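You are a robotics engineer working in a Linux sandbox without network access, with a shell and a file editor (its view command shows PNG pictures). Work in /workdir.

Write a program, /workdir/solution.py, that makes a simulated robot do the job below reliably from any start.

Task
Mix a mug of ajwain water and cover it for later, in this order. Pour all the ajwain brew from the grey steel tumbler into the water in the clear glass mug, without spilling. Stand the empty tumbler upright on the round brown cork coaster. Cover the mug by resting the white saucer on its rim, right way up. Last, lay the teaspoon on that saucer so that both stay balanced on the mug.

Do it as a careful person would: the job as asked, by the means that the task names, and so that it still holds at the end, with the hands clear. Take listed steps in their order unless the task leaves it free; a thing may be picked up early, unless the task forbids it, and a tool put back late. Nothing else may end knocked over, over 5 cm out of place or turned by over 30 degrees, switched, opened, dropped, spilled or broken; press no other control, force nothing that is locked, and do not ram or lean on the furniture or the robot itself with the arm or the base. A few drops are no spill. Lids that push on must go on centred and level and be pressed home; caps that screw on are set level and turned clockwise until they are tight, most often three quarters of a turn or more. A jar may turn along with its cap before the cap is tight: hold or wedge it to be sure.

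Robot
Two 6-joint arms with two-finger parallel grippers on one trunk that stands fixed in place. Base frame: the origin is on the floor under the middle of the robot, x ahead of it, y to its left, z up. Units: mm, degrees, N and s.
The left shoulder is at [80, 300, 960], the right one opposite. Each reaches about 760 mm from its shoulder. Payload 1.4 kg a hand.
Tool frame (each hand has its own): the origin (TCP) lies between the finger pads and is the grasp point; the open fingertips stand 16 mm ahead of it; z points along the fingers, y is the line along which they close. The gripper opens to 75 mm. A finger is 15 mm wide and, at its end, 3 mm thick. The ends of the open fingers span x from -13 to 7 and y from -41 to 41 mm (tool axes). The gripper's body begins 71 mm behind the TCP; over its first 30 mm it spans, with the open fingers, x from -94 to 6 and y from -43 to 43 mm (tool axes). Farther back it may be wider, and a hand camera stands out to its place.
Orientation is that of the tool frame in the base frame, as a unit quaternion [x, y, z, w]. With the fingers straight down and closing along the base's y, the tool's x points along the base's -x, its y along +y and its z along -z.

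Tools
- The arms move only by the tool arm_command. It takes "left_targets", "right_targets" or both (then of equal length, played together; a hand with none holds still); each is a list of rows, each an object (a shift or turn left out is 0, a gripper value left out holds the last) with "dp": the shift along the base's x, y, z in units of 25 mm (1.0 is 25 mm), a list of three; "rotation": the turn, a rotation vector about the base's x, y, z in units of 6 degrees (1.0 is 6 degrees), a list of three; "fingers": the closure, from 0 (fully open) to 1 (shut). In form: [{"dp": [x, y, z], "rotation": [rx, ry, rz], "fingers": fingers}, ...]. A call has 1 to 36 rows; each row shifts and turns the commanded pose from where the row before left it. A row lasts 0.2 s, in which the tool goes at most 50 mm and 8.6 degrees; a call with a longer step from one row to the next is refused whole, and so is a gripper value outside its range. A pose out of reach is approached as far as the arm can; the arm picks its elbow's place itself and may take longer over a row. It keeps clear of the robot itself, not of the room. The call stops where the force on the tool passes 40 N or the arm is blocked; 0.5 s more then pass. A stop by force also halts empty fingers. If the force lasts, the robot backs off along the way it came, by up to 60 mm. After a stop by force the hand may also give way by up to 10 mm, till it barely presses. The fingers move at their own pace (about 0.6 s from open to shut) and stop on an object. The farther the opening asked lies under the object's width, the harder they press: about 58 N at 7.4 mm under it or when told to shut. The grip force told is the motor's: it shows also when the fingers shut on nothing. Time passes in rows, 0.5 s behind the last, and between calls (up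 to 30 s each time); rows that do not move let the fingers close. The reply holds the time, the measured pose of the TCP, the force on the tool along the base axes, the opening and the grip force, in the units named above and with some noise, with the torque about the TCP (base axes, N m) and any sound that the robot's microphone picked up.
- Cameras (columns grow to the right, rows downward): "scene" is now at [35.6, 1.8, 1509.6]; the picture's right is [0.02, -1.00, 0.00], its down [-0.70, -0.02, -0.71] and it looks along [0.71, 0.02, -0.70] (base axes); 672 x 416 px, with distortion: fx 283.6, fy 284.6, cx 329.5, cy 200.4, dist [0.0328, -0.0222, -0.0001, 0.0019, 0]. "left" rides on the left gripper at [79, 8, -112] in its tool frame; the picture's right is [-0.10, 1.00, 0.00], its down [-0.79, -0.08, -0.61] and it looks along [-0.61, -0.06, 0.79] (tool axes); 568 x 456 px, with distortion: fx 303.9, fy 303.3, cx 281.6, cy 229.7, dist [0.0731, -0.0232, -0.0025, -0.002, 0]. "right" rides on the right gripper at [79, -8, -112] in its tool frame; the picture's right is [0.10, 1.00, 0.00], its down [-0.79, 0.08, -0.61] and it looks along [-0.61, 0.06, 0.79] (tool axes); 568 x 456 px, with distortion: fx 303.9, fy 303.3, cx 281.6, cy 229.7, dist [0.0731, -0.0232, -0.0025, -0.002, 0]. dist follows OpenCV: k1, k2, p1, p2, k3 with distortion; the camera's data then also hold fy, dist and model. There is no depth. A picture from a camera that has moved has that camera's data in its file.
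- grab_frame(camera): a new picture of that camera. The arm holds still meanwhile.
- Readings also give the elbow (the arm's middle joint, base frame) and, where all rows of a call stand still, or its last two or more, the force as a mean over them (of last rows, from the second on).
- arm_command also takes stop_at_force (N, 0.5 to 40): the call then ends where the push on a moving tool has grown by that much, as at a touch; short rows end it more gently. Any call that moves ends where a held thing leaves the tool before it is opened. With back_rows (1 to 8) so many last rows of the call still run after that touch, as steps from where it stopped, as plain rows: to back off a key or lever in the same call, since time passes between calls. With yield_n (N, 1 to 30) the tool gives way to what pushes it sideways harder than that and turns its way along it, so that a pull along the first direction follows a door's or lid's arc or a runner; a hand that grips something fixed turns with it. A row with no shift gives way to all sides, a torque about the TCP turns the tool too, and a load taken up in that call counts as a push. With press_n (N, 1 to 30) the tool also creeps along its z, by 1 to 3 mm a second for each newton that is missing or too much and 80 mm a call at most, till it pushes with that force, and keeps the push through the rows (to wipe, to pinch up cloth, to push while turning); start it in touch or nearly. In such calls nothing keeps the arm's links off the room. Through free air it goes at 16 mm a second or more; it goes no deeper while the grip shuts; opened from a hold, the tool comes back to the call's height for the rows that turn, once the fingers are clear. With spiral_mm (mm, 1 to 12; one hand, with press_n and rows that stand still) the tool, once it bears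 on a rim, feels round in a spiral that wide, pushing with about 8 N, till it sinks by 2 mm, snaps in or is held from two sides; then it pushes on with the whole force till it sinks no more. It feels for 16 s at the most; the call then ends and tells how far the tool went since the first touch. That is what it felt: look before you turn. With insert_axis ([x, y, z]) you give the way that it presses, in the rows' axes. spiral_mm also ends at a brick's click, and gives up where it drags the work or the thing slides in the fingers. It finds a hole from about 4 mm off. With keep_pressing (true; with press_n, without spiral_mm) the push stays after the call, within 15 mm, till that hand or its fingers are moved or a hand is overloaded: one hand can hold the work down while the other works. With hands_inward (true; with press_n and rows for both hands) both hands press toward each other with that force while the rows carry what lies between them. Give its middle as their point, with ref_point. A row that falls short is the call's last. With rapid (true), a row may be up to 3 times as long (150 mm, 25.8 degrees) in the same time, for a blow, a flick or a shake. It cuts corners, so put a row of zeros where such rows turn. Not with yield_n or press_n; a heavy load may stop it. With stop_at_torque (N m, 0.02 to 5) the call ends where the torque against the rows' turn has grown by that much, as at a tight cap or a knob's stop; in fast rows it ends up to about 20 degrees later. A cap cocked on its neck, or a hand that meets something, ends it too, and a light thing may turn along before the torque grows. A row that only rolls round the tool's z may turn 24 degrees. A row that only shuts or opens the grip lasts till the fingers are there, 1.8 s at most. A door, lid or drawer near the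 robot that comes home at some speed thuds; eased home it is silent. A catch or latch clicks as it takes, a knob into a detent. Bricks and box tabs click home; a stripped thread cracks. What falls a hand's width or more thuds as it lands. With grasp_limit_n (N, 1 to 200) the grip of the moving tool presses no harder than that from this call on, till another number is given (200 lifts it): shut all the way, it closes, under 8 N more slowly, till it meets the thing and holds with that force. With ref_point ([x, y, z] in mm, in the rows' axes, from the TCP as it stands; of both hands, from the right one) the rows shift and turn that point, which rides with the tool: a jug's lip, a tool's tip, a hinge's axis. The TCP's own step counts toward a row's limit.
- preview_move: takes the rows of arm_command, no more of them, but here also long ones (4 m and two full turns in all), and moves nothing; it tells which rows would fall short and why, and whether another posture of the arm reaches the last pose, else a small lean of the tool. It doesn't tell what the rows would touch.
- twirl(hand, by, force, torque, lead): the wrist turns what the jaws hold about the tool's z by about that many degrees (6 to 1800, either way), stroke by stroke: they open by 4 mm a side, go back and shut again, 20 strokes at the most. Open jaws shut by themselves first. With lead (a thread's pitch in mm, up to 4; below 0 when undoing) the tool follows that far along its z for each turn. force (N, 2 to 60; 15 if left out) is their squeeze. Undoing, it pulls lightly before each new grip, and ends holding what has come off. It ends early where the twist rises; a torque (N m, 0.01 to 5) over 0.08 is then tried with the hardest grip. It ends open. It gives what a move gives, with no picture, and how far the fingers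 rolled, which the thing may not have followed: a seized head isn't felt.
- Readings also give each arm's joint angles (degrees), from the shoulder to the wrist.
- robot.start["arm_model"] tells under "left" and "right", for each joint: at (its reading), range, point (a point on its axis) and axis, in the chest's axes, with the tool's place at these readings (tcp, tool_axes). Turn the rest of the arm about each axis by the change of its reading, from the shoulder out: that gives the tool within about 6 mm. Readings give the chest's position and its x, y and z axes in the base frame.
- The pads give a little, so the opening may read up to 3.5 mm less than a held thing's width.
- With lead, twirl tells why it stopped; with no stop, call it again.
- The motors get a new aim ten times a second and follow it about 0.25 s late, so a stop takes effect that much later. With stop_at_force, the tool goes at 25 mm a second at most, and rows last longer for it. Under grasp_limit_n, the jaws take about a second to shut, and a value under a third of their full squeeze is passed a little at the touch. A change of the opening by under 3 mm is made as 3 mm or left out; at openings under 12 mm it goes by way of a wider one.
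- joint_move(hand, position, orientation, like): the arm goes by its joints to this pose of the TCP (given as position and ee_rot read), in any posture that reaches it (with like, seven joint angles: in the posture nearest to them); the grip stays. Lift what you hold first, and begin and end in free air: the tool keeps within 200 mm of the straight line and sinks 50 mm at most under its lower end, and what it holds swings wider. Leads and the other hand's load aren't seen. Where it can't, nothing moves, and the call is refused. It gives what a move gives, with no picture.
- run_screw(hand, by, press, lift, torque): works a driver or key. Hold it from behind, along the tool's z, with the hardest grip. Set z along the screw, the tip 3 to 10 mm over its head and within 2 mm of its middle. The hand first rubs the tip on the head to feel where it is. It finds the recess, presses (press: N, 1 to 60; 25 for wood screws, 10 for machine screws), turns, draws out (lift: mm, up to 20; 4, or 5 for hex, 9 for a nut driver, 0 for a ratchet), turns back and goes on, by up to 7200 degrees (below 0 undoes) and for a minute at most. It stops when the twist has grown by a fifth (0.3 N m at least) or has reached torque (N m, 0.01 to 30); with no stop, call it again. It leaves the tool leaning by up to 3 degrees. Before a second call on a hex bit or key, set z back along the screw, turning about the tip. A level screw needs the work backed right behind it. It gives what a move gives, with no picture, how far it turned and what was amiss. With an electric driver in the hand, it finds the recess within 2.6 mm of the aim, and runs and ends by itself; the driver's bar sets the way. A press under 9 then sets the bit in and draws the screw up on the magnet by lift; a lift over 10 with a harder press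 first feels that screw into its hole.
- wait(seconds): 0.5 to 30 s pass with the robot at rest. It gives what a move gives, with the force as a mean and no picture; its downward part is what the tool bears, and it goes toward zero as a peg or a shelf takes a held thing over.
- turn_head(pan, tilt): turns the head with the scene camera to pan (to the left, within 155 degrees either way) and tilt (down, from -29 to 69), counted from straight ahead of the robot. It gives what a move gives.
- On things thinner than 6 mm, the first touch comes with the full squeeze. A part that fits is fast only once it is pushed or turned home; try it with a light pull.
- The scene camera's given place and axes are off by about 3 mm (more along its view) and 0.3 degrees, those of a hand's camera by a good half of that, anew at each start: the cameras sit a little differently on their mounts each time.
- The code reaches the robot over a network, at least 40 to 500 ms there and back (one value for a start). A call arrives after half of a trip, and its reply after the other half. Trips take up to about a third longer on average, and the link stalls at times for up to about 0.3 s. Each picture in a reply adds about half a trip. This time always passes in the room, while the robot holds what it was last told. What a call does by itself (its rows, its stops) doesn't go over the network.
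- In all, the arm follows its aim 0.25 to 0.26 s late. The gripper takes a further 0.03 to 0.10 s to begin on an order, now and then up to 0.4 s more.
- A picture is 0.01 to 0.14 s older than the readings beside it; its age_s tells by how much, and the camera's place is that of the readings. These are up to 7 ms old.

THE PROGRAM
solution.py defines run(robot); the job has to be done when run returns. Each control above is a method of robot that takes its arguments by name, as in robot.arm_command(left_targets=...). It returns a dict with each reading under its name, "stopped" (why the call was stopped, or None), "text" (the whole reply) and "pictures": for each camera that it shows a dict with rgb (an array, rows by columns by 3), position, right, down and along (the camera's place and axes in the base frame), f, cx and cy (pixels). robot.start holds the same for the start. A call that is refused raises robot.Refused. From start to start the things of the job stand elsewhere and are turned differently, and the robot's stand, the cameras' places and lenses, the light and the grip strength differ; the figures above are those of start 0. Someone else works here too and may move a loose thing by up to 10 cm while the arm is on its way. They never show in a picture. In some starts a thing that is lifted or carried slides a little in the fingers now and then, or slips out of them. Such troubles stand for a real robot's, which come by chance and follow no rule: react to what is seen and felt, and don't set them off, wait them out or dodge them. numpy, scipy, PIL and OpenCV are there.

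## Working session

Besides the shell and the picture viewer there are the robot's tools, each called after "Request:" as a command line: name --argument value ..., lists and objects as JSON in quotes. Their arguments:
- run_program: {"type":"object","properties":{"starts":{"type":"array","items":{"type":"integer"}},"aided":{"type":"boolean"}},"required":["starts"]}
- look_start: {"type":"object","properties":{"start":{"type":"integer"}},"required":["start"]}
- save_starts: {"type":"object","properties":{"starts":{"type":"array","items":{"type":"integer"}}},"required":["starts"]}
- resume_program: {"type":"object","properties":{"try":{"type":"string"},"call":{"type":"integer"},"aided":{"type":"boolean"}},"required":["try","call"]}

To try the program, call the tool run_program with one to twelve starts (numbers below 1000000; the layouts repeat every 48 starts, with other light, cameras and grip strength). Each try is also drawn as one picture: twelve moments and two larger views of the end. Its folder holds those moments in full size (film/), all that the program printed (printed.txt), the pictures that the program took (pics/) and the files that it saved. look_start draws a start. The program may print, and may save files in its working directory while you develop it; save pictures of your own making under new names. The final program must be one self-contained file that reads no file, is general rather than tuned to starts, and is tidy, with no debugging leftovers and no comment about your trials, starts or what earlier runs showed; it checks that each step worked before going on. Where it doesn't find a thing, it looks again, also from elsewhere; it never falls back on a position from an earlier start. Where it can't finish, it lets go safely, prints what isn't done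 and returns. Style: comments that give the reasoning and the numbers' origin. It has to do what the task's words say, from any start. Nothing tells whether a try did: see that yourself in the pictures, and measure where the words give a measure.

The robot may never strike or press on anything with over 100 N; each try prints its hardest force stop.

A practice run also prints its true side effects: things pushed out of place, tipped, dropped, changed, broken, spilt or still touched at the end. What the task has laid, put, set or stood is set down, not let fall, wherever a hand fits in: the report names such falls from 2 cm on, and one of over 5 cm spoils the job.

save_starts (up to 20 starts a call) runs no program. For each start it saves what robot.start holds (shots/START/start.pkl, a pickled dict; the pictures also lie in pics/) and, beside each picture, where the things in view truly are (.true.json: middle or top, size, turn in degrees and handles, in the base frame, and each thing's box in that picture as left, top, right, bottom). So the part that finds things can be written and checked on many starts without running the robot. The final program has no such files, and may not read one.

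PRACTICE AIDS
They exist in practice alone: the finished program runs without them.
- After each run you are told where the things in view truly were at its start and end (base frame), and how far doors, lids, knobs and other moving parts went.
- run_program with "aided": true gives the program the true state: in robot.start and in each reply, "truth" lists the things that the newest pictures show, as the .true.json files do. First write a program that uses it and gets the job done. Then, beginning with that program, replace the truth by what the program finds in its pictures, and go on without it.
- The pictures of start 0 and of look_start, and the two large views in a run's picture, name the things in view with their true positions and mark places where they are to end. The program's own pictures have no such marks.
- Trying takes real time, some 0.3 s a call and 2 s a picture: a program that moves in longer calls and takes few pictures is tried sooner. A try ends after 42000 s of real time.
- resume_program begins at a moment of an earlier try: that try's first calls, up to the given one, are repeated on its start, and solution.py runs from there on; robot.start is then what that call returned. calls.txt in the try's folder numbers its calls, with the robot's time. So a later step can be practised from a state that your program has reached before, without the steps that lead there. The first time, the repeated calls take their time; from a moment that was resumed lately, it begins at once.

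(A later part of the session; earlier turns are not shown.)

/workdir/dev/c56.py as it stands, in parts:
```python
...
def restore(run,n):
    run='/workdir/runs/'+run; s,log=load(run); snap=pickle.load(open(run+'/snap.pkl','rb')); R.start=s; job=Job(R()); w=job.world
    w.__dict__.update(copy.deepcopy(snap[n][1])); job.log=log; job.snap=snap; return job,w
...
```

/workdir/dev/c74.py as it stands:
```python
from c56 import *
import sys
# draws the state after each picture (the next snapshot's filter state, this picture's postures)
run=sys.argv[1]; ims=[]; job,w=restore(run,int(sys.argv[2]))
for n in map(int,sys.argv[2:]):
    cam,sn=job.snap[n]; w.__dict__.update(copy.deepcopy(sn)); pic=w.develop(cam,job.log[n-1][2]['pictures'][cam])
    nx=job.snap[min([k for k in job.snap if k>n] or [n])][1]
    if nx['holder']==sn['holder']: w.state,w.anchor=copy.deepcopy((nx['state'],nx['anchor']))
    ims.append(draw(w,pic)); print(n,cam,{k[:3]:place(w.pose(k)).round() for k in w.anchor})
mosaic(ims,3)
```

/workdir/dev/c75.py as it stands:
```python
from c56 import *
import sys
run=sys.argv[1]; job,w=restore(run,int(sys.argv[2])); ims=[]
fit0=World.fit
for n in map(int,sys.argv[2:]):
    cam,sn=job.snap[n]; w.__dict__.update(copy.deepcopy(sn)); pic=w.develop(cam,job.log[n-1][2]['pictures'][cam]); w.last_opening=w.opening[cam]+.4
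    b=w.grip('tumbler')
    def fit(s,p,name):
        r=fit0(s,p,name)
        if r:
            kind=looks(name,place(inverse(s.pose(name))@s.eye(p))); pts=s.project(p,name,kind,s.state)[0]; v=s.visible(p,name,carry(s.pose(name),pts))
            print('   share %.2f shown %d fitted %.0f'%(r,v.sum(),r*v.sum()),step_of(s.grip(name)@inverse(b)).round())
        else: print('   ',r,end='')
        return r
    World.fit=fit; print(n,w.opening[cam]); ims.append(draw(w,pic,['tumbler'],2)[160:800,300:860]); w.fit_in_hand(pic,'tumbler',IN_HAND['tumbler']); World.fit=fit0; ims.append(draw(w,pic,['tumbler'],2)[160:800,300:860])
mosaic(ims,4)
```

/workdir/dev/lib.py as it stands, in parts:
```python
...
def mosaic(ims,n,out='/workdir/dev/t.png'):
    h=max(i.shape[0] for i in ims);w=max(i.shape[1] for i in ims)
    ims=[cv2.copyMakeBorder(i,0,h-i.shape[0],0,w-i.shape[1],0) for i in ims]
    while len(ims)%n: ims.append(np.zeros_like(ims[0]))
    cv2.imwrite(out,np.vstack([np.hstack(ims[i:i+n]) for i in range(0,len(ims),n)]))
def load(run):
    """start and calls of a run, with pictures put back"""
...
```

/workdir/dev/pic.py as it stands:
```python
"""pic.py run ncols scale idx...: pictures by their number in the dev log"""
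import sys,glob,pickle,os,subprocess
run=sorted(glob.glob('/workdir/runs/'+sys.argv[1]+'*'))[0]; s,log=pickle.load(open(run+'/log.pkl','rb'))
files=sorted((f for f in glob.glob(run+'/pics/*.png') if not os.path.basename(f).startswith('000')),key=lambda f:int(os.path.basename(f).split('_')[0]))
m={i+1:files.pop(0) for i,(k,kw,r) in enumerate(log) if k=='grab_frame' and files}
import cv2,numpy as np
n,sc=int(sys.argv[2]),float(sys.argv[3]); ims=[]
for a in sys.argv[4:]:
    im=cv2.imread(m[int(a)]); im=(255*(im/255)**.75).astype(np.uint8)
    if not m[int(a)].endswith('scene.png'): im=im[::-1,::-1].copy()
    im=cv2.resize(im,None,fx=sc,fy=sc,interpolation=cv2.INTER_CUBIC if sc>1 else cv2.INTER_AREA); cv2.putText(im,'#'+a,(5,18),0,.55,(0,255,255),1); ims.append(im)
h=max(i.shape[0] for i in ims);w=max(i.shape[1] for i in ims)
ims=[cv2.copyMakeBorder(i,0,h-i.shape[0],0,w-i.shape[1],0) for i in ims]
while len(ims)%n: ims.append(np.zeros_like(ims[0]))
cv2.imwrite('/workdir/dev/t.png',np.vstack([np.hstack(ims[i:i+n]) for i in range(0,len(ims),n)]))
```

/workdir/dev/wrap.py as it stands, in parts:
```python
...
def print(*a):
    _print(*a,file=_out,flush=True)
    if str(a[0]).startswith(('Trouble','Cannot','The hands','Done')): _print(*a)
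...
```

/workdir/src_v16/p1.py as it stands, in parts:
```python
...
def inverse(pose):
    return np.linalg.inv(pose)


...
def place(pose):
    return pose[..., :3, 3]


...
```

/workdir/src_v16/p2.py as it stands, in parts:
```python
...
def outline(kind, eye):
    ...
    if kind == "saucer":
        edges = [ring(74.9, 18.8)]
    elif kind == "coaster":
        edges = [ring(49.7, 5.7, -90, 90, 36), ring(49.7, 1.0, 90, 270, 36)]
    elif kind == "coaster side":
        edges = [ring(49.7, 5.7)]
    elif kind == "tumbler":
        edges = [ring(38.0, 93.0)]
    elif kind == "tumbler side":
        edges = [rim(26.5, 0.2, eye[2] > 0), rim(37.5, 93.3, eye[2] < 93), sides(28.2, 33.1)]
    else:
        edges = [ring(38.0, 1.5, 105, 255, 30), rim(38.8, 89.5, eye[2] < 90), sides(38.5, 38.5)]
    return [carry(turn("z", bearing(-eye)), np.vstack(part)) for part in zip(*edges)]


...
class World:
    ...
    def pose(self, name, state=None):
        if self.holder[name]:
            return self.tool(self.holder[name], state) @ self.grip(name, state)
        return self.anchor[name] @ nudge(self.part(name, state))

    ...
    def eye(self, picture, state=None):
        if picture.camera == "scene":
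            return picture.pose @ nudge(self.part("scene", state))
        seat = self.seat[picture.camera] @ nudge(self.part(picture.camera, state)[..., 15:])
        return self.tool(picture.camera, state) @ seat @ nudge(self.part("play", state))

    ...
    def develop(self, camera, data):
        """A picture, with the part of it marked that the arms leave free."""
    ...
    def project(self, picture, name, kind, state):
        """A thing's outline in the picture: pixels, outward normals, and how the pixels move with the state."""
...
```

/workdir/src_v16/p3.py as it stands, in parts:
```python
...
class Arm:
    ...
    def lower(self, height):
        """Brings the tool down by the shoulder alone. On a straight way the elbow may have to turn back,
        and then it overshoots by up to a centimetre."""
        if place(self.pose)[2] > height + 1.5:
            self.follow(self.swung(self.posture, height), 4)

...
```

```bash
cd /workdir/dev; python c74.py 051_start287 91 102 103 105 106 108; sed -n 60,80p ../runs/051_start287/dev.txt
```

```text
91 left {'sau': array([ 662., -260.,  910.]), 'coa': array([672., 245., 910.]), 'tum': array([411.,   1., 934.]), 'mug': array([690., -26., 910.]), 'tea': array([ 410., -164.,  910.])}
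102 scene {'sau': array([ 662., -260.,  910.]), 'coa': array([672., 245., 910.]), 'tum': array([412.,  -5., 910.]), 'mug': array([690., -25., 910.]), 'tea': array([ 410., -163.,  910.])}
103 left {'sau': array([ 662., -260.,  910.]), 'coa': array([672., 245., 910.]), 'tum': array([412.,  -5., 910.]), 'mug': array([690., -25., 910.]), 'tea': array([ 410., -157.,  910.])}
105 scene {'sau': array([ 662., -260.,  910.]), 'coa': array([672., 245., 910.]), 'tum': array([412.,  -5., 910.]), 'mug': array([690., -25., 910.]), 'tea': array([ 410., -164.,  910.])}
106 left {'sau': array([ 662., -260.,  910.]), 'coa': array([672., 245., 910.]), 'tum': array([412.,  -5., 910.]), 'mug': array([690., -25., 910.]), 'tea': array([ 410., -164.,  910.])}
108 right {'sau': array([ 662., -260.,  910.]), 'coa': array([672., 245., 910.]), 'tum': array([412.,  -5., 910.]), 'mug': array([690., -25., 910.]), 'tea': array([ 410., -164.,  910.])}
     #89 grip  tum w64.1 [ 9. -1. -8.  0. 25. -0.] d18 h48 p3 lean 25
fetch tumbler 62.4 0 False
fetch tumbler 9.849783369572256 0.0 True
     #91 grip  tum w64.1 [-0.  0. -1. -0. -1. -0.] d19 h47 p4 lean 1
 259 #92 line    l err [ 1.4  0.2 -0.6  0.2 -0.1  0.1] w 64.1 | est [411.7   0.2 980.9] 0 | 
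SET tumbler [410.3   0.  910. ] lean 0 pitch 4
 260 #93 line    l err [-0.1 -0.7  0.   0.1  0.1  0.1] w 64.1 | est [410.1  -0.8 971.4] 2 | 
 260 #93 settle  l err [-0.1 -0.7  0.   0.1  0.1  0.1] w 64.1 | est [410.1  -0.8 971.4] 2 | 
 267 #97 jaws75  l  w 74.9 | est [410.8  -2.6 956.5] 0 | 
 269 #98 line    l err [ 0.7  0.4 -1.5  0.3 -0.   0.1] w 74.9 | est [410.8  -2.6 956.5] 0 | 
 272 #99 line    l err [-0.   1.2 -0.   0.2 -0.   0.1] w 74.9 | est [410.8  -2.6 956.5] 0 | 
fetch tumbler 0.0 0.0 False
PICK tumbler left 0
 275 #100 jaws75  l  w 74.9 | est [410.8  -2.6 956.5] 0 | 
     #102 scene sau+ tum+ mug+ tea+
     #103 left  sau+ tum+ mug+ tea+
     #105 scene sau+ coa+ mug+ tea+  find-tum?
     #106 left  sau+ tum- find-tum? mug-
     #108 right coa+ tum- find-tum? mug+
     #110 right coa+ tum- find-tum? mug+
     #115 scene sau+ coa+ tum- find-tum? mug+ tea+
```

View /workdir/dev/t.png

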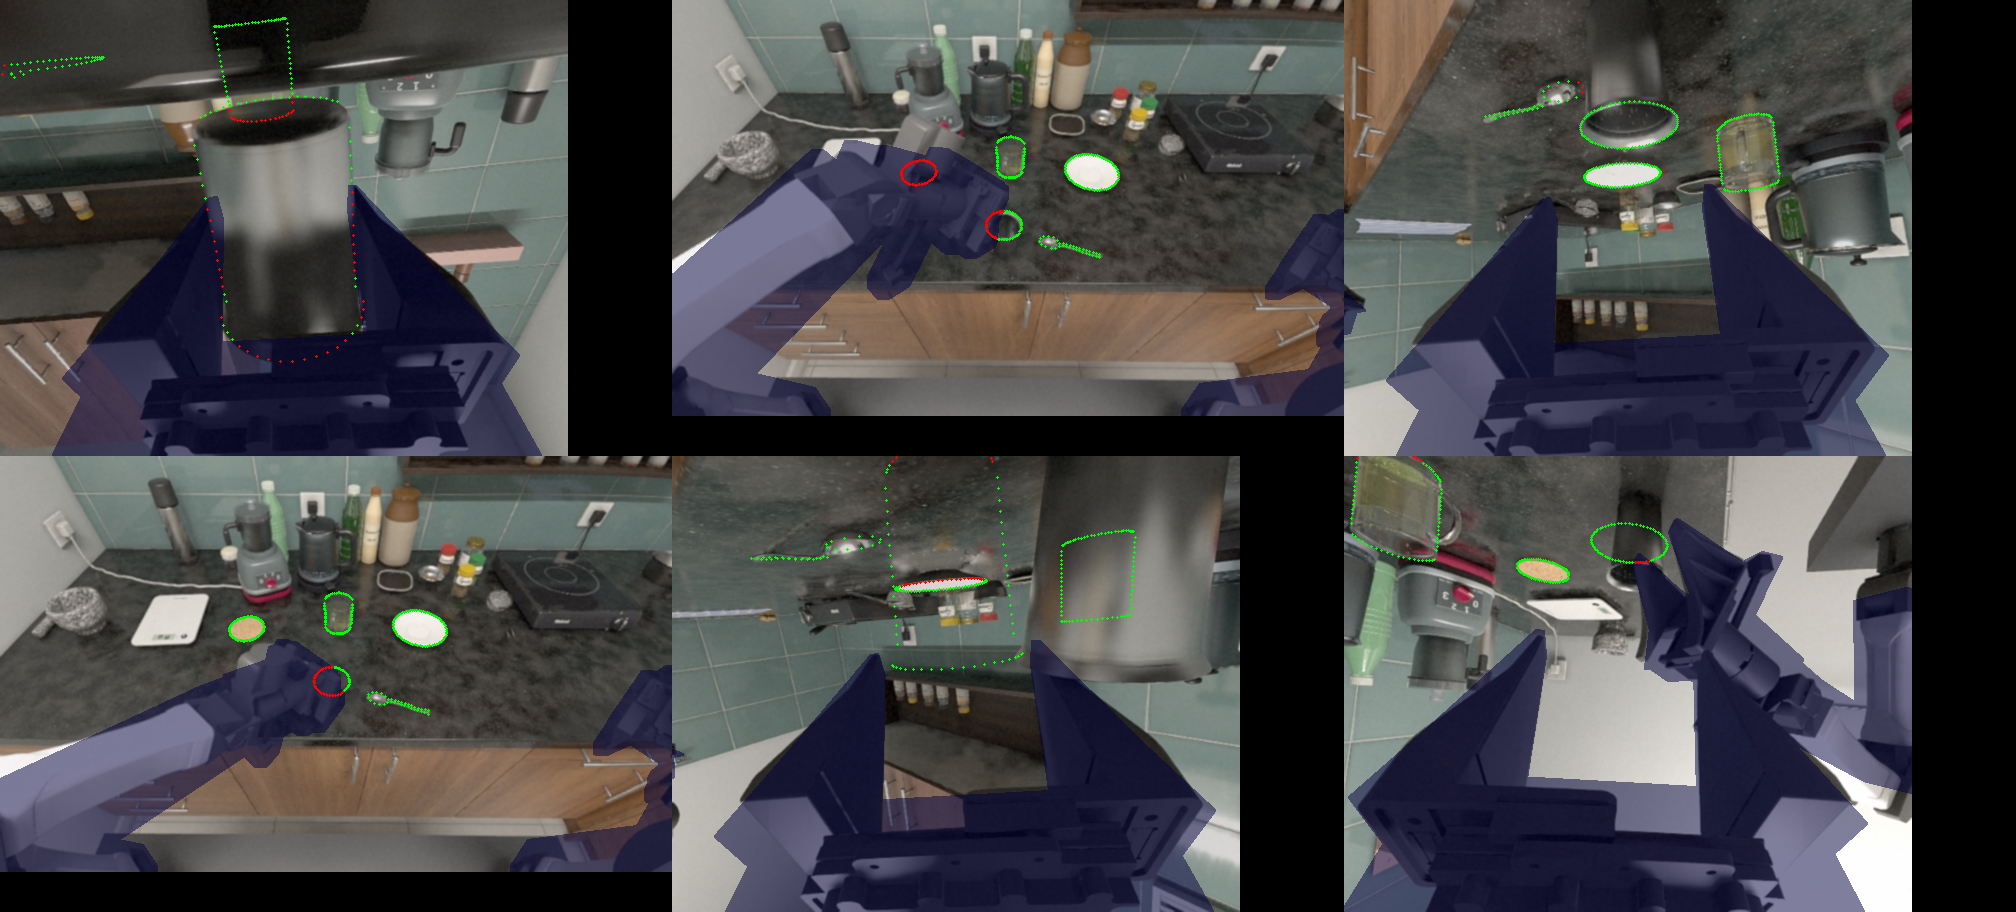

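```bash
cd /workdir/dev; python pic.py 051_start287 3 1.1 106 108 110 115; sed -n 78,90p ../runs/051_start287/dev.txt; python - <<'E'
from lib import *
s,log=load('/workdir/runs/051_start287')
for i in range(99,116):
    k,kw,r=log[i]
    print(i+1,k,list(kw)[:1] if k!='grab_frame' else kw,r['clock'],r.get('left_position'),r.get('right_position'),[l for l in r['text'].split('\n') if 'sound' in l.lower() or 'thud' in l])
E
```

```text
     #108 right coa+ tum- find-tum? mug+
     #110 right coa+ tum- find-tum? mug+
     #115 scene sau+ coa+ tum- find-tum? mug+ tea+
     #117 scene sau+ coa+ tum- find-tum? mug+ tea+
     #119 scene sau+ coa+ tum- find-tum? mug+ tea+
     #121 scene sau+ coa+ tum- find-tum? mug+ tea+
     #123 scene sau+ coa+ tum- find-tum? mug+ tea+
     #126 left  sau+ coa+ tum- find-tum?
     #128 left  sau+ tum- find-tum? tea+
     #130 left   find-tum?
     #132 left  sau+ coa+ mug+  find-tum?
     #134 left  sau+ tum- find-tum? mug+ tea+
     #136 left  coa+  find-tum?
100 arm_command ['left_targets'] 275.5 [366.6, -0.8, 975.1] [221.8, -484.7, 1056.0] []
101 arm_command ['left_targets'] 280.5 [352.7, 57.8, 1088.7] [221.8, -484.7, 1056.0] []Traceback (most recent call last):
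  File "<stdin>", line 5, in <module>
KeyError: 'clock'
```

View /workdir/dev/t.png

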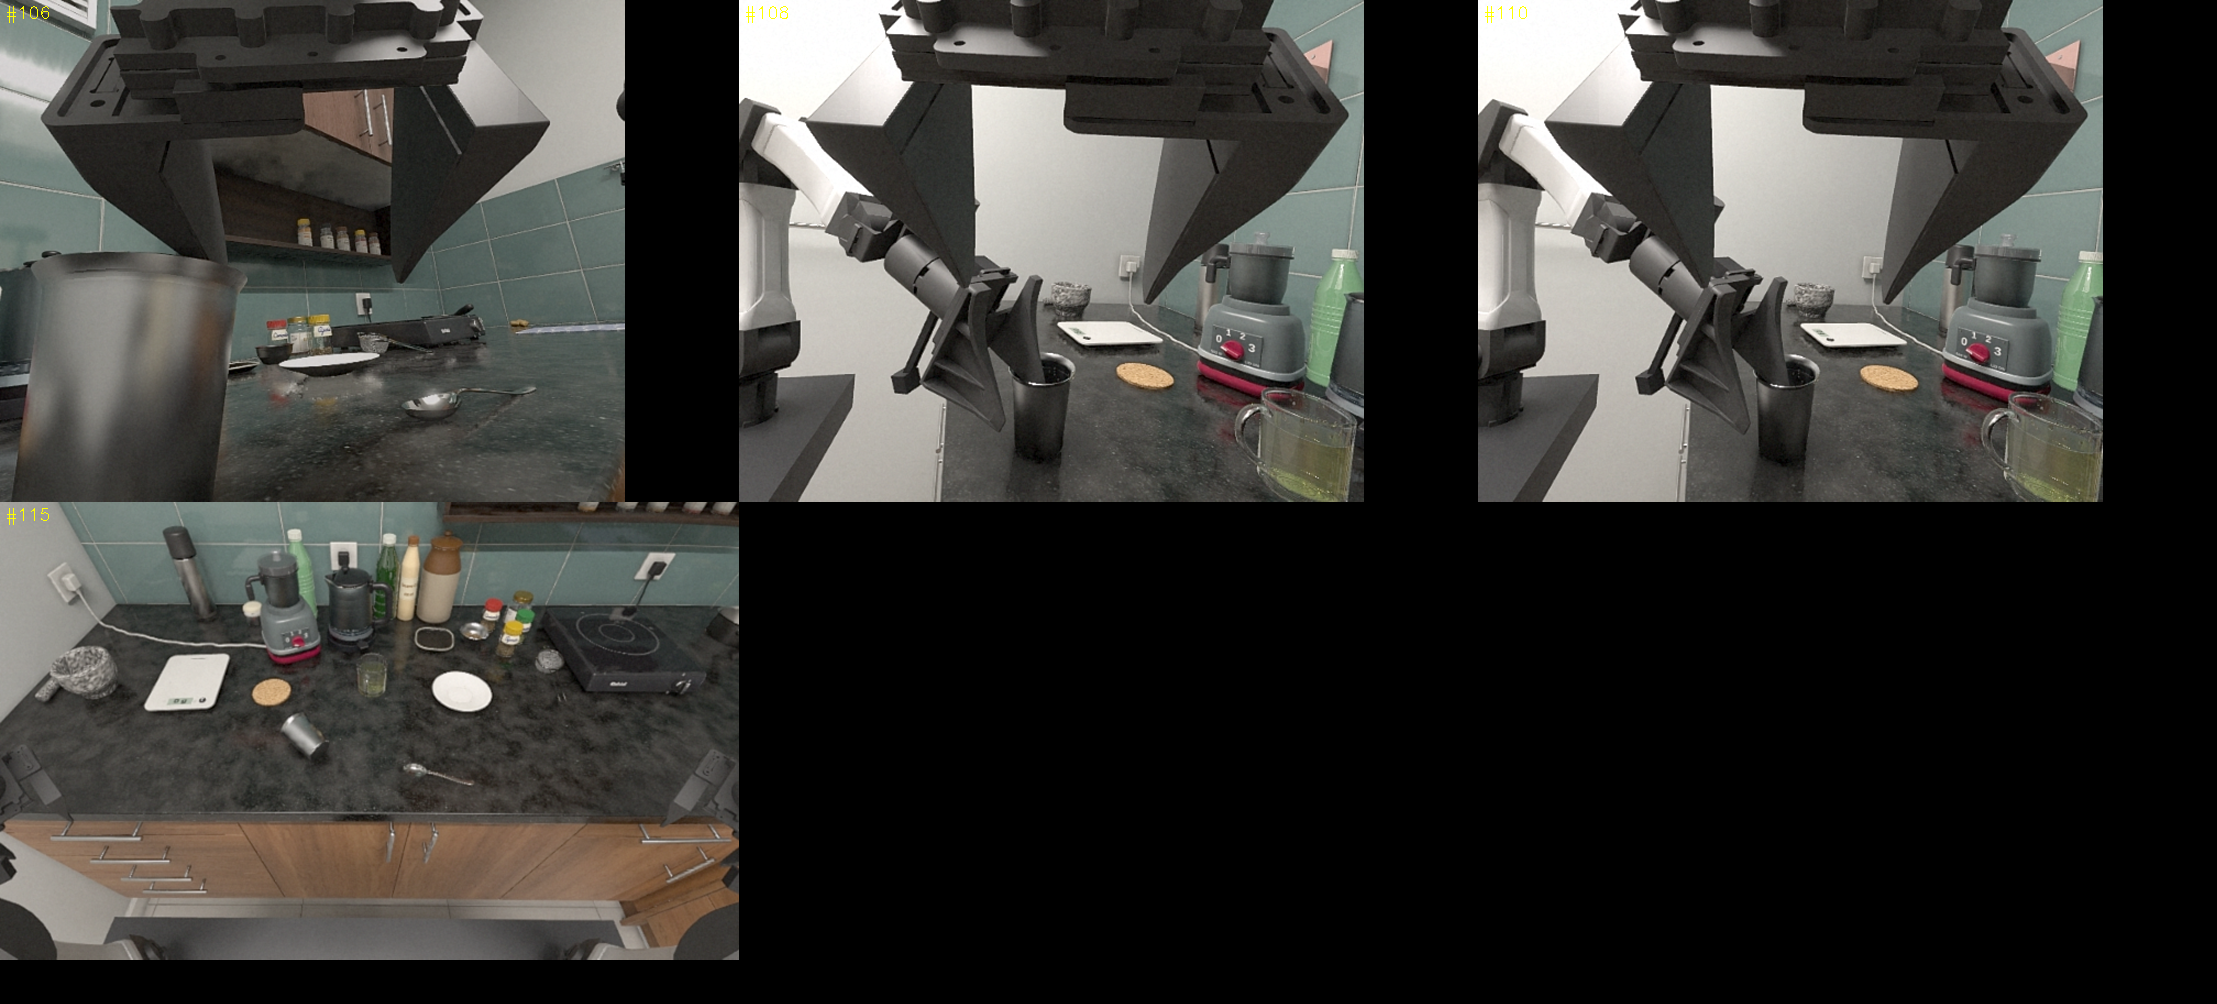

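```bash
cd /workdir/dev; sed -n 1,75p ../runs/051_start295/dev.txt | cut -c1-170 | grep -v "sau+ coa+ tum+"; python c75.py 051_start295 43
```

```text
     #5 scene  find-sau!  find-coa!  find-tum!  find-mug!  find-tea!
CALIBRATE left
     #8 left  sau+
     #11 left  sau+ tum+ mug+0.73
     #13 left  coa+
CALIBRATE right
     #19 right coa+ tum+ mug+0.72
     #21 right mug+
     #23 right sau+
     #25 right coa+ tum+ mug+
fetch tumbler 13.76132157317867 10.322398055017967 False
PICK tumbler right 0
     #32 scene coa+ tum+
     #33 right coa+ tum+ mug-
     #35 scene sau+ coa+ mug+  find-tum?
     #36 right coa+ tum+ mug+
 103 #39 line    r err [-1.2 -0.9 -1.9  0.1  0.2  0. ] w 75.0 | est [480.9 -27.7 956.6] 0 | 
 104 #40 settle  r err [ 0.7  0.5 -0.1 -0.   0.1 -0. ] w 75.0 | est [480.9 -27.7 956.6] 0 | 
 106 #41 jaws0   r  w 66.2 | est [480.9 -27.7 956.6] 0 | 
 108 #42 line    r err [ 0.  -0.8  0.8  0.2 -0.3  0. ] w 64.5 | est [481.1 -27.7 986.5] 0 | 
     #43 grip  tum w64.5 [ 14.   0. -19.  -0.   3.   0.] d31 h38 p25 lean 3
fetch tumbler 286.3796086309772 0 False
fetch tumbler -2.4831070100522936 10.395668709799871 True
     #45 grip  tum w64.5 [-0. -0.  0. -0.  0. -0.] d31 h38 p25 lean 1
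 118 #46 line    r err [ 2.6  1.3  3.6  0.7 -1.  -0.4] w 64.6 | est [476.5 -28.6 984.8] 1 | 
SET tumbler [474.1 -30.  910. ] lean 0 pitch 25
 119 #47 line    r err [ 3.   3.4 12.1  1.2 -1.8 -0.1] w 64.5 | est [476.8 -26.5 982.9] 4 | 
 127 #52 settle  r err [ 1.8  2.2 11.9  1.2 -1.6  0.1] w 64.5 | est [475.6 -27.8 982.7] 4 | 
 143 #57 line    r err [ 0.7  0.3 -4.6  0.1  0.3 -0.1] w 64.5 | est [474.7 -29.7 977. ] 0 | 
Trouble: the tumbler does not come down.
fetch tumbler 278.8899889618644 0 False
fetch tumbler 278.8899889618644 10.373673827378166 False
     #59 grip  tum w64.5 [-0. -0.  0. -0. -0. -0.] d31 h38 p25 lean 1
     #60 scene sau+  find-mug?
     #61 right coa- tum- mug+
 164 #62 line    r err [ 2.2  0.7  1.5  0.4 -0.4 -0.1] w 64.5 | est [ 545.   -27.  1020.9] 1 | 
water -0.06 -0.15
     #65 right tum-  find-mug?
     #66 grip  tum w64.3 LOST d31 h38 p25 lean 45
     #68 grip  tum w64.3 LOST d31 h38 p25 lean 59
     #70 grip  tum w64.3 [ 0. -0.  0. -0. -0. -0.] d30 h38 p25 lean 83
     #72 grip  tum w64.3 [-0. -0. -0. -0.  0.  0.] d31 h38 p25 lean 105
     #78 grip  tum w64.3 [ 0.  0. -0.  0.  0.  0.] d31 h38 p25 lean 0
water -0.06 -0.14
Trouble: the brew has not been seen to go into the mug.
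CALIBRATE left
     #82 left  sau+ tum- mug-
     #83 scene sau+
     #85 left  coa+ mug+0.68
     #87 scene sau+
fetch tumbler 263.4736915696363 0 False
fetch tumbler 263.4736915696363 5.396495203189593 False
     #89 grip  tum w64.3 [ 0.  0. -1.  0.  0.  0.] d32 h38 p25 lean 0
     #90 scene sau+  find-mug?
     #91 right coa- tum- mug+
 275 #92 line    r err [-0.5 -0.8 -0.9 -0.2  0.3 -0.1] w 64.3 | est [ 542.5  -28.7 1018.7] 0 | 
water -0.05 -0.14
     #95 right tum-  find-mug?
     #96 grip  tum w64.3 LOST d32 h38 p25 lean 45
     #98 grip  tum w64.3 LOST d32 h38 p25 lean 60
     #100 grip  tum w64.3 [ 0. -0.  0. -0.  0. -0.] d32 h38 p25 lean 83
     #102 grip  tum w64.3 [ 0. -0.  0. -0.  0. -0.] d32 h38 p25 lean 105
     #108 grip  tum w64.3 [ 0.  0. -0.  0.  0.  0.] d32 h38 p25 lean 0
water -0.06 -0.13
fetch tumbler 7.44539604246561 0 False
     #111 grip  tum w64.3 LOST d32 h38 p25 lean 2
     #112 scene sau+  find-coa?
     #113 right coa- find-coa? tum-
     #115 left  coa+ tum- mug+0.73
 362 #117 line    r err [-0.1 -0.1  1.3  0.1 -0.  -0. ] w 64.3 | est [610.7   8.3 990.7] 2 | 
SET tumbler [664.2  23.9 916.8] lean 2 pitch 23
43 64.5
    0   share 0.67 shown 33 fitted 22 [10.  1. -5. -1.  5.  2.]
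    0   share 0.70 shown 33 fitted 23 [11.  1. -6. -1.  4.  2.]
    0    0    0    0    0    0    0    0    0   share 0.67 shown 30 fitted 20 [ 11.  -1. -13.   0.   2.  -1.]
    0    0   share 0.67 shown 30 fitted 20 [ 13.  -0. -12.  -0.   5.   1.]
   share 0.66 shown 32 fitted 21 [11. -1. -5.  1.  7. -2.]
    0    0    0    0    0    0    0    0   share 0.83 shown 30 fitted 25 [ 14.  -1. -19.  -0.   3.   0.]
   share 0.91 shown 32 fitted 29 [ 11.  -1. -12.   0.  24.  -1.]
   share 0.87 shown 30 fitted 26 [ 14.  -1. -19.  -0.   3.   0.]
   share 0.88 shown 33 fitted 29 [ 10.  -1. -11.   0.  24.  -1.]
   share 0.87 shown 31 fitted 27 [ 10.  -0. -14.   0.  27.  -0.]
    0    0    0    0    0    0    0    0    0    0    0    0    0    0    0   share 0.83 shown 30 fitted 25 [ 14.  -1. -14.   0.   4.  -0.]
   share 0.87 shown 30 fitted 26 [ 14.  -1. -13.   0.   5.  -0.]
    0   share 0.88 shown 33 fitted 29 [11. -1. -9.  0. 24. -1.]
   share 0.72 shown 36 fitted 26 [10. -1. -8.  0. 25. -1.]
    0    0    0    0    0   share 0.87 shown 30 fitted 26 [ 14.  -1. -19.  -0.   3.   0.]
   share 0.91 shown 32 fitted 29 [ 11.  -1. -12.   0.  24.  -1.]
   share 0.90 shown 30 fitted 27 [ 15.  -1. -20.  -1.   3.   0.]
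   share 0.88 shown 32 fitted 28 [ 11.  -1. -11.   0.  24.  -1.]
   share 0.85 shown 33 fitted 28 [ 11.  -1. -11.   0.  25.  -1.]
```

View /workdir/dev/t.png

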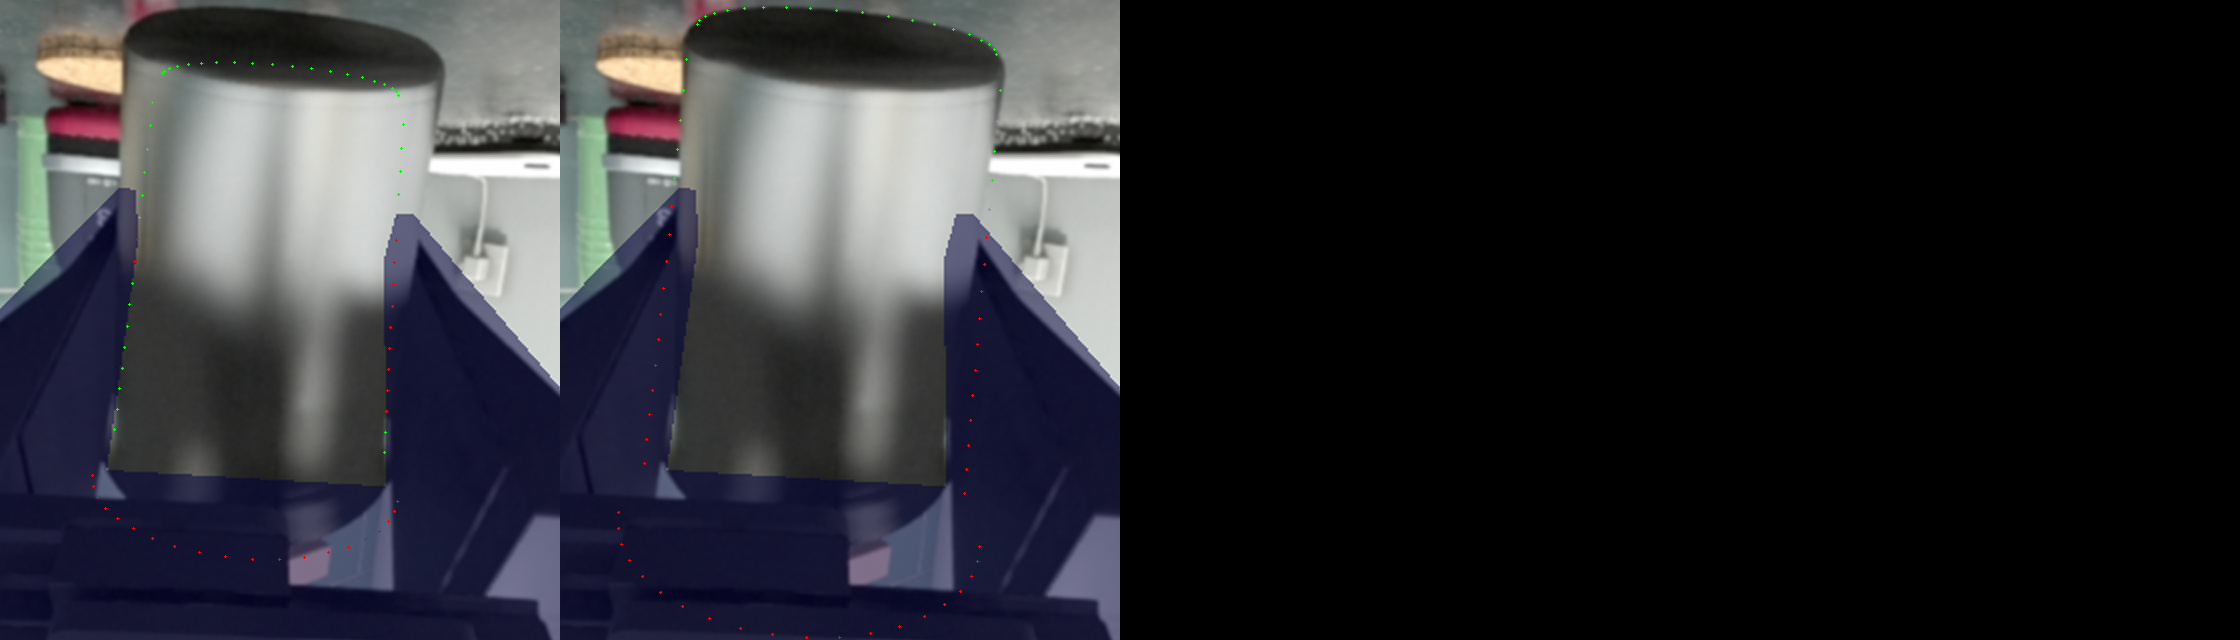

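```bash
cd /workdir/dev; cat c78.py; cat c76.py | head -40; cat lib.py; grep -h "grip  tum" ../runs/0{48,49,50,51}*/dev.txt | wc -l; for f in ../runs/0{48,49,50,51}*/dev.txt; do grep "grip  tum" $f | awk -v f=$(basename $(dirname $f)) '{s=$0; gsub(/[\[\]]/," ",s); n=split(s,a," "); if (a[5]=="LOST" || a[9]>9 || a[9]<-9 || a[5]>6|| a[5]<-6) print f, $0}'; done | cut -c1-110 | head -60
```

```text
from c56 import *
job,w=restore('048_start263',142); cam,sn=job.snap[142]; pic=w.develop(cam,job.log[141][2]['pictures'][cam]); w.last_opening=65.3; b=w.grip('tumbler')
print(w.fit_in_hand(pic,'tumbler',IN_HAND['tumbler']),step_of(w.grip('tumbler')@inverse(b)))
job,w=restore('048_start263',161); w.edge=383; print(w.offset('tumbler','coaster'),job.choose('tumbler',job.holds('tumbler',job.on_coaster))[:2])
# recover from a wrongly assumed seat: the picture is right, the estimate is set off as after a real slide
rng=np.random.default_rng(0)
for run in sorted(glob.glob('/workdir/runs/048_*')):
    snap=pickle.load(open(run+'/snap.pkl','rb')); ns=[n for n in snap if snap[n][1]['holder'].get('tumbler')==snap[n][0]]
    job,w=restore(os.path.basename(run),ns[0]); out=[]
    for n in (ns[1],ns[-2]):
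        cam,sn=job.snap[n]
        for S in (shift(-14,0,8)@turn('y',-20),shift(-17,0,0)@turn('y',-8)):
            w.__dict__.update(copy.deepcopy(sn)); pic=w.develop(cam,job.log[n-1][2]['pictures'][cam]); good=w.grip('tumbler')
            w.anchor['tumbler']=S@w.anchor['tumbler']; w.last_opening=0
            r=w.fit_in_hand(pic,'tumbler',IN_HAND['tumbler']); out.append('%s %s'%(r and round(r,2),step_of(w.grip('tumbler')@inverse(good))[[0,2,4]].round()))
    print(run[-3:],' | '.join(out),flush=True)
import re,glob,numpy as np
for f in sorted(glob.glob('/workdir/runs/0[34]*/dev.txt')):
    if int(f.split('/')[3][:3])<36: continue
    last=None
    for l in open(f):
        m=re.search(r'jaws0 +\w +w ([\d.]+)',l)
        if m: last=float(m[1]); first=True
        m=re.search(r'#(\d+) grip  tum w([\d.]+) \[(.*?)\] (.*)',l)
        if m:
            d=np.array(m[3].split(),float); wd=float(m[2])
            if abs(d[4])>=7 or np.hypot(d[0],d[2])>=8: print(f.split('/')[3],m[1],'first' if first else '     ','w %.1f dw %+.1f'%(wd,wd-last),d[[0,2,4]],m[4])
            last=wd; first=False
import sys,pickle,time,json,glob,os
src=''.join(open(f'/workdir/src/p{i}.py').read() for i in (1,2,3,4) if os.path.exists(f'/workdir/src/p{i}.py'))
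open('/tmp/sol.py','w').write(src)
exec(compile(src,'/tmp/sol.py','exec'))
np.set_printoptions(precision=2,suppress=True,linewidth=200)
TN={'saucer':'saucer','coaster':'coaster','tumbler':'steel tumbler','mug':'rim of the glass mug','teaspoon':'teaspoon'}
def truth(lst):
    T={t['name']:t for t in lst}; o={}
    for n,k in TN.items():
        if k in T:
            c=T[k].get('centre') or T[k]['top']; z=T[k]['foot_top_z'][0] if 'foot_top_z' in T[k] else c[2]-90
            o[n]=shift(c[0],c[1],z)@turn('z',T[k]['yaw'] if n=='teaspoon' else 0)
    return o
def shot(s):
    return pickle.load(open(f'/workdir/shots/{s}/start.pkl','rb')), truth(json.load(open(f'/workdir/shots/{s}/pics/000_scene.true.json'))['things'])
def draw(w,pic,names=None,z=1):
    im=np.clip(255*(pic.rgb[...,::-1]/255)**.7,0,255).astype(np.uint8); im[pic.free<.5]//=2; im[...,0][pic.free<.5]+=30
    im=cv2.resize(im,None,fx=z,fy=z,interpolation=cv2.INTER_CUBIC)
    for n in names or w.anchor:
        if n=='teaspoon': pts=np.vstack([spoon_handle(0),spoon_bowl(24,16)]); px=pic.pixels(carry(inverse(w.eye(pic))@w.pose(n),pts))
        else: pts,px,_,_=w.project(pic,n,looks(n,place(inverse(w.pose(n))@w.eye(pic))),w.state)
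        v=w.visible(pic,n,carry(w.pose(n),pts))
        for p,k in zip(px,v):
            if abs(p).max()<2000: cv2.circle(im,tuple(int(round((a+.5)*z-.5)) for a in p),1,(0,255,0) if k else (0,0,255),-1)
    return im
def mosaic(ims,n,out='/workdir/dev/t.png'):
    h=max(i.shape[0] for i in ims);w=max(i.shape[1] for i in ims)
    ims=[cv2.copyMakeBorder(i,0,h-i.shape[0],0,w-i.shape[1],0) for i in ims]
    while len(ims)%n: ims.append(np.zeros_like(ims[0]))
    cv2.imwrite(out,np.vstack([np.hstack(ims[i:i+n]) for i in range(0,len(ims),n)]))
def load(run):
    """start and calls of a run, with pictures put back"""
    if not os.path.isdir(run): run=sorted(glob.glob('/workdir/runs/'+run+'*'))[0]
    s,log=pickle.load(open(run+'/log.pkl','rb')); files=sorted((f for f in glob.glob(run+'/pics/*.png') if not os.path.basename(f).startswith('000')),key=lambda f:int(os.path.basename(f).split('_')[0]))
    for k,kw,r in log:
        if k=='grab_frame':
            f=files.pop(0); assert f.endswith(kw['camera']+'.png'),f
            r['pictures'][kw['camera']]['rgb']=cv2.imread(f)[...,::-1]; r['file']=os.path.basename(f)[:-4]
    return s,log
def frames(run,names=('saucer','coaster','tumbler','mug')):
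    """runs the filter over a run's pictures, things starting from the truth; yields before each picture's fits"""
    s,log=load(run); w=World(s); T=truth(s['truth']); T.update(truth(next(r for k,_,r in log if k=='grab_frame')['truth']))
    for n in T: w.put(n,T[n],[1,1,.3,.1,.1,0])
    for k,kw,r in log:
        if k=='grab_frame':
            pic=w.develop(kw['camera'],r['pictures'][kw['camera']]); yield w,pic,r
            for n in names: w.fit(pic,n)
        elif isinstance(r,dict): w.read(r)
def rectify(w,pic,pose,half=60,lo=-15,hi=110,z=5):
    """view of the vertical plane through a thing, facing the eye"""
    e=place(inverse(pose)@w.eye(pic)); F=pose@turn('z',bearing(-e))
    y,h=np.meshgrid(np.arange(half,-half,-1/z),np.arange(hi,lo,-1/z)); X=np.stack([0*y,y,h],-1)
    uv=pic.pixels(carry(inverse(w.eye(pic))@F,X.reshape(-1,3))).reshape(y.shape+(2,))
    return np.clip(255*(sample(pic.rgb,uv)[...,::-1]/255)**.6,0,255).astype(np.uint8),length(e[:2]),e[2]
324
048_start263      #142 grip  tum w64.9 [ 3.  1. -8. -1. 15.  1.] d18 h34 p13 lean 16
048_start273      #67 grip  tum w61.4 [-7. -1.  5.  1.  7. -1.] d-1 h37 p15 lean 8
049_start283      #54 grip  tum w64.8 LOST d5 h31 p25 lean 83
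049_start285      #63 grip  tum w67.5 LOST d11 h32 p27 lean 106
051_start287      #89 grip  tum w64.1 [ 9. -1. -8.  0. 25. -0.] d18 h48 p3 lean 25
051_start295      #43 grip  tum w64.5 [ 14.   0. -19.  -0.   3.   0.] d31 h38 p25 lean 3
051_start295      #66 grip  tum w64.3 LOST d31 h38 p25 lean 45
051_start295      #68 grip  tum w64.3 LOST d31 h38 p25 lean 59
051_start295      #96 grip  tum w64.3 LOST d32 h38 p25 lean 45
051_start295      #98 grip  tum w64.3 LOST d32 h38 p25 lean 60
051_start295      #111 grip  tum w64.3 LOST d32 h38 p25 lean 2
051_start295      #125 grip  tum w64.2 LOST d32 h38 p25 lean 3
051_start295      #149 grip  tum w64.2 LOST d32 h38 p25 lean 2
051_start295      #165 grip  tum w64.2 LOST d32 h38 p25 lean 1
051_start297      #51 grip  tum w65.8 LOST d8 h30 p28 lean 0
```

```bash
cd /workdir/dev; cat > c80.py <<'E'
from c56 import *
import sys
ims=[]
for a in sys.argv[1:]:
    run,n=a.split(':'); n=int(n); run=os.path.basename(sorted(glob.glob('/workdir/runs/*_start'+run))[-1])
    job,w=restore(run,n); cam,sn=job.snap[n]; pic=w.develop(cam,job.log[n-1][2]['pictures'][cam])
    nx=job.snap[min([k for k in job.snap if k>n] or [n])][1]
    if nx['holder']==sn['holder']: w.state,w.anchor=copy.deepcopy((nx['state'],nx['anchor']))
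    im=np.clip(255*(pic.rgb[...,::-1]/255)**.6,0,255).astype(np.uint8); z=1.6
    im=cv2.resize(im,None,fx=z,fy=z,interpolation=cv2.INTER_CUBIC)
    fr=cv2.resize(pic.free,None,fx=z,fy=z,interpolation=cv2.INTER_NEAREST).astype(np.uint8)
    cv2.drawContours(im,cv2.findContours(fr,cv2.RETR_LIST,cv2.CHAIN_APPROX_NONE)[0],-1,(255,80,0),1)
    pts,px,_,_=w.project(pic,'tumbler','tumbler side',w.state)
    for p in px: cv2.circle(im,tuple(int(round((a+.5)*z-.5)) for a in p),1,(0,255,0),-1)
    im=im[110:660,250:680].copy(); cv2.putText(im,a,(5,18),0,.55,(0,255,255),1); ims.append(im)
    print(a,'eye',place(inverse(w.pose('tumbler'))@w.eye(pic)).round())
mosaic(ims,5)
E
grep -h "grip  tum" ../runs/051_start288/dev.txt ../runs/051_start290/dev.txt ../runs/051_start292/dev.txt | cut -c1-80; python c80.py 263:142 273:67 287:89 295:43 295:59 295:66 295:70 283:54 297:51 285:63
```

```text
     #43 grip  tum w67.5 [-1. -0. -5.  0. -1. -0.] d11 h30 p29 lean 1
     #45 grip  tum w67.5 [-0.  1. -2. -0.  0. -0.] d13 h28 p28 lean 0
     #52 grip  tum w67.5 [ 0. -0. -0.  0. -0. -0.] d14 h29 p28 lean 44
     #54 grip  tum w67.2 [ 0. -0. -0.  0.  0. -0.] d14 h29 p28 lean 60
     #56 grip  tum w67.2 [ 0. -0. -0.  0. -0.  0.] d14 h29 p28 lean 83
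     #58 grip  tum w67.2 [-0. -0. -1.  0. -0. -0.] d15 h28 p29 lean 105
     #64 grip  tum w66.9 [-0. -1.  1.  0. -0.  0.] d14 h28 p29 lean 0
     #67 grip  tum w66.9 [ 0.  0.  0. -0. -0.  0.] d14 h28 p29 lean 0
     #91 grip  tum w67.2 [-2. -0. -2. -0. -1.  1.] d8 h30 p29 lean 1
     #93 grip  tum w67.2 [-0. -0. -1.  0.  0. -0.] d9 h29 p29 lean 1
     #46 grip  tum w64.3 [-3. -0. -2. -0.  1.  1.] d8 h29 p27 lean 2
     #48 grip  tum w64.3 [-1.  0.  0. -0.  0.  0.] d7 h28 p26 lean 0
     #55 grip  tum w64.3 [ 1. -0.  2.  0.  0. -0.] d4 h33 p26 lean 45
     #57 grip  tum w64.3 [ 0.  0. -0. -0.  0. -0.] d5 h33 p26 lean 60
     #59 grip  tum w64.1 [-0.  0.  0. -0. -0. -0.] d5 h33 p26 lean 82
     #61 grip  tum w64.1 [-1. -0.  0. -0.  1.  0.] d4 h32 p25 lean 106
     #67 grip  tum w63.9 [ 0.  0. -0. -0. -1.  0.] d4 h32 p26 lean 1
     #70 grip  tum w63.9 [-1. -0. -0.  0.  1. -0.] d4 h31 p25 lean 1
     #44 grip  tum w66.3 [-2.  1. -2. -1. -1.  1.] d8 h29 p29 lean 2
     #46 grip  tum w66.3 [ 0. -0. -1.  0. -0. -0.] d8 h29 p29 lean 1
     #53 grip  tum w66.1 [ 1. -0.  0. -0. -1.  0.] d8 h31 p30 lean 45
     #55 grip  tum w66.1 [ 1.  1. -0. -0. -0.  0.] d9 h32 p30 lean 60
     #57 grip  tum w66.1 [-1. -0. -1. -0.  0.  1.] d9 h30 p30 lean 83
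     #59 grip  tum w66.1 [-0.  0. -1. -0. -0.  0.] d10 h29 p30 lean 105
     #65 grip  tum w65.9 [ 0.  0.  0.  0. -1. -0.] d10 h30 p31 lean 1
     #68 grip  tum w65.9 [-0. -0. -0.  0. -0. -0.] d10 h29 p31 lean 0
263:142 eye [-124.    6.  -14.]
273:67 eye [-143.    7.   -7.]
287:89 eye [-113.    8.  -28.]
295:43 eye [-119.   -8.   21.]
295:59 eye [-120.   -7.   21.]
295:66 eye [-120.   -7.   21.]
295:70 eye [-120.   -7.   21.]
283:54 eye [-140.    8.   13.]
297:51 eye [-143.    9.   21.]
285:63 eye [-138.    7.   19.]
```

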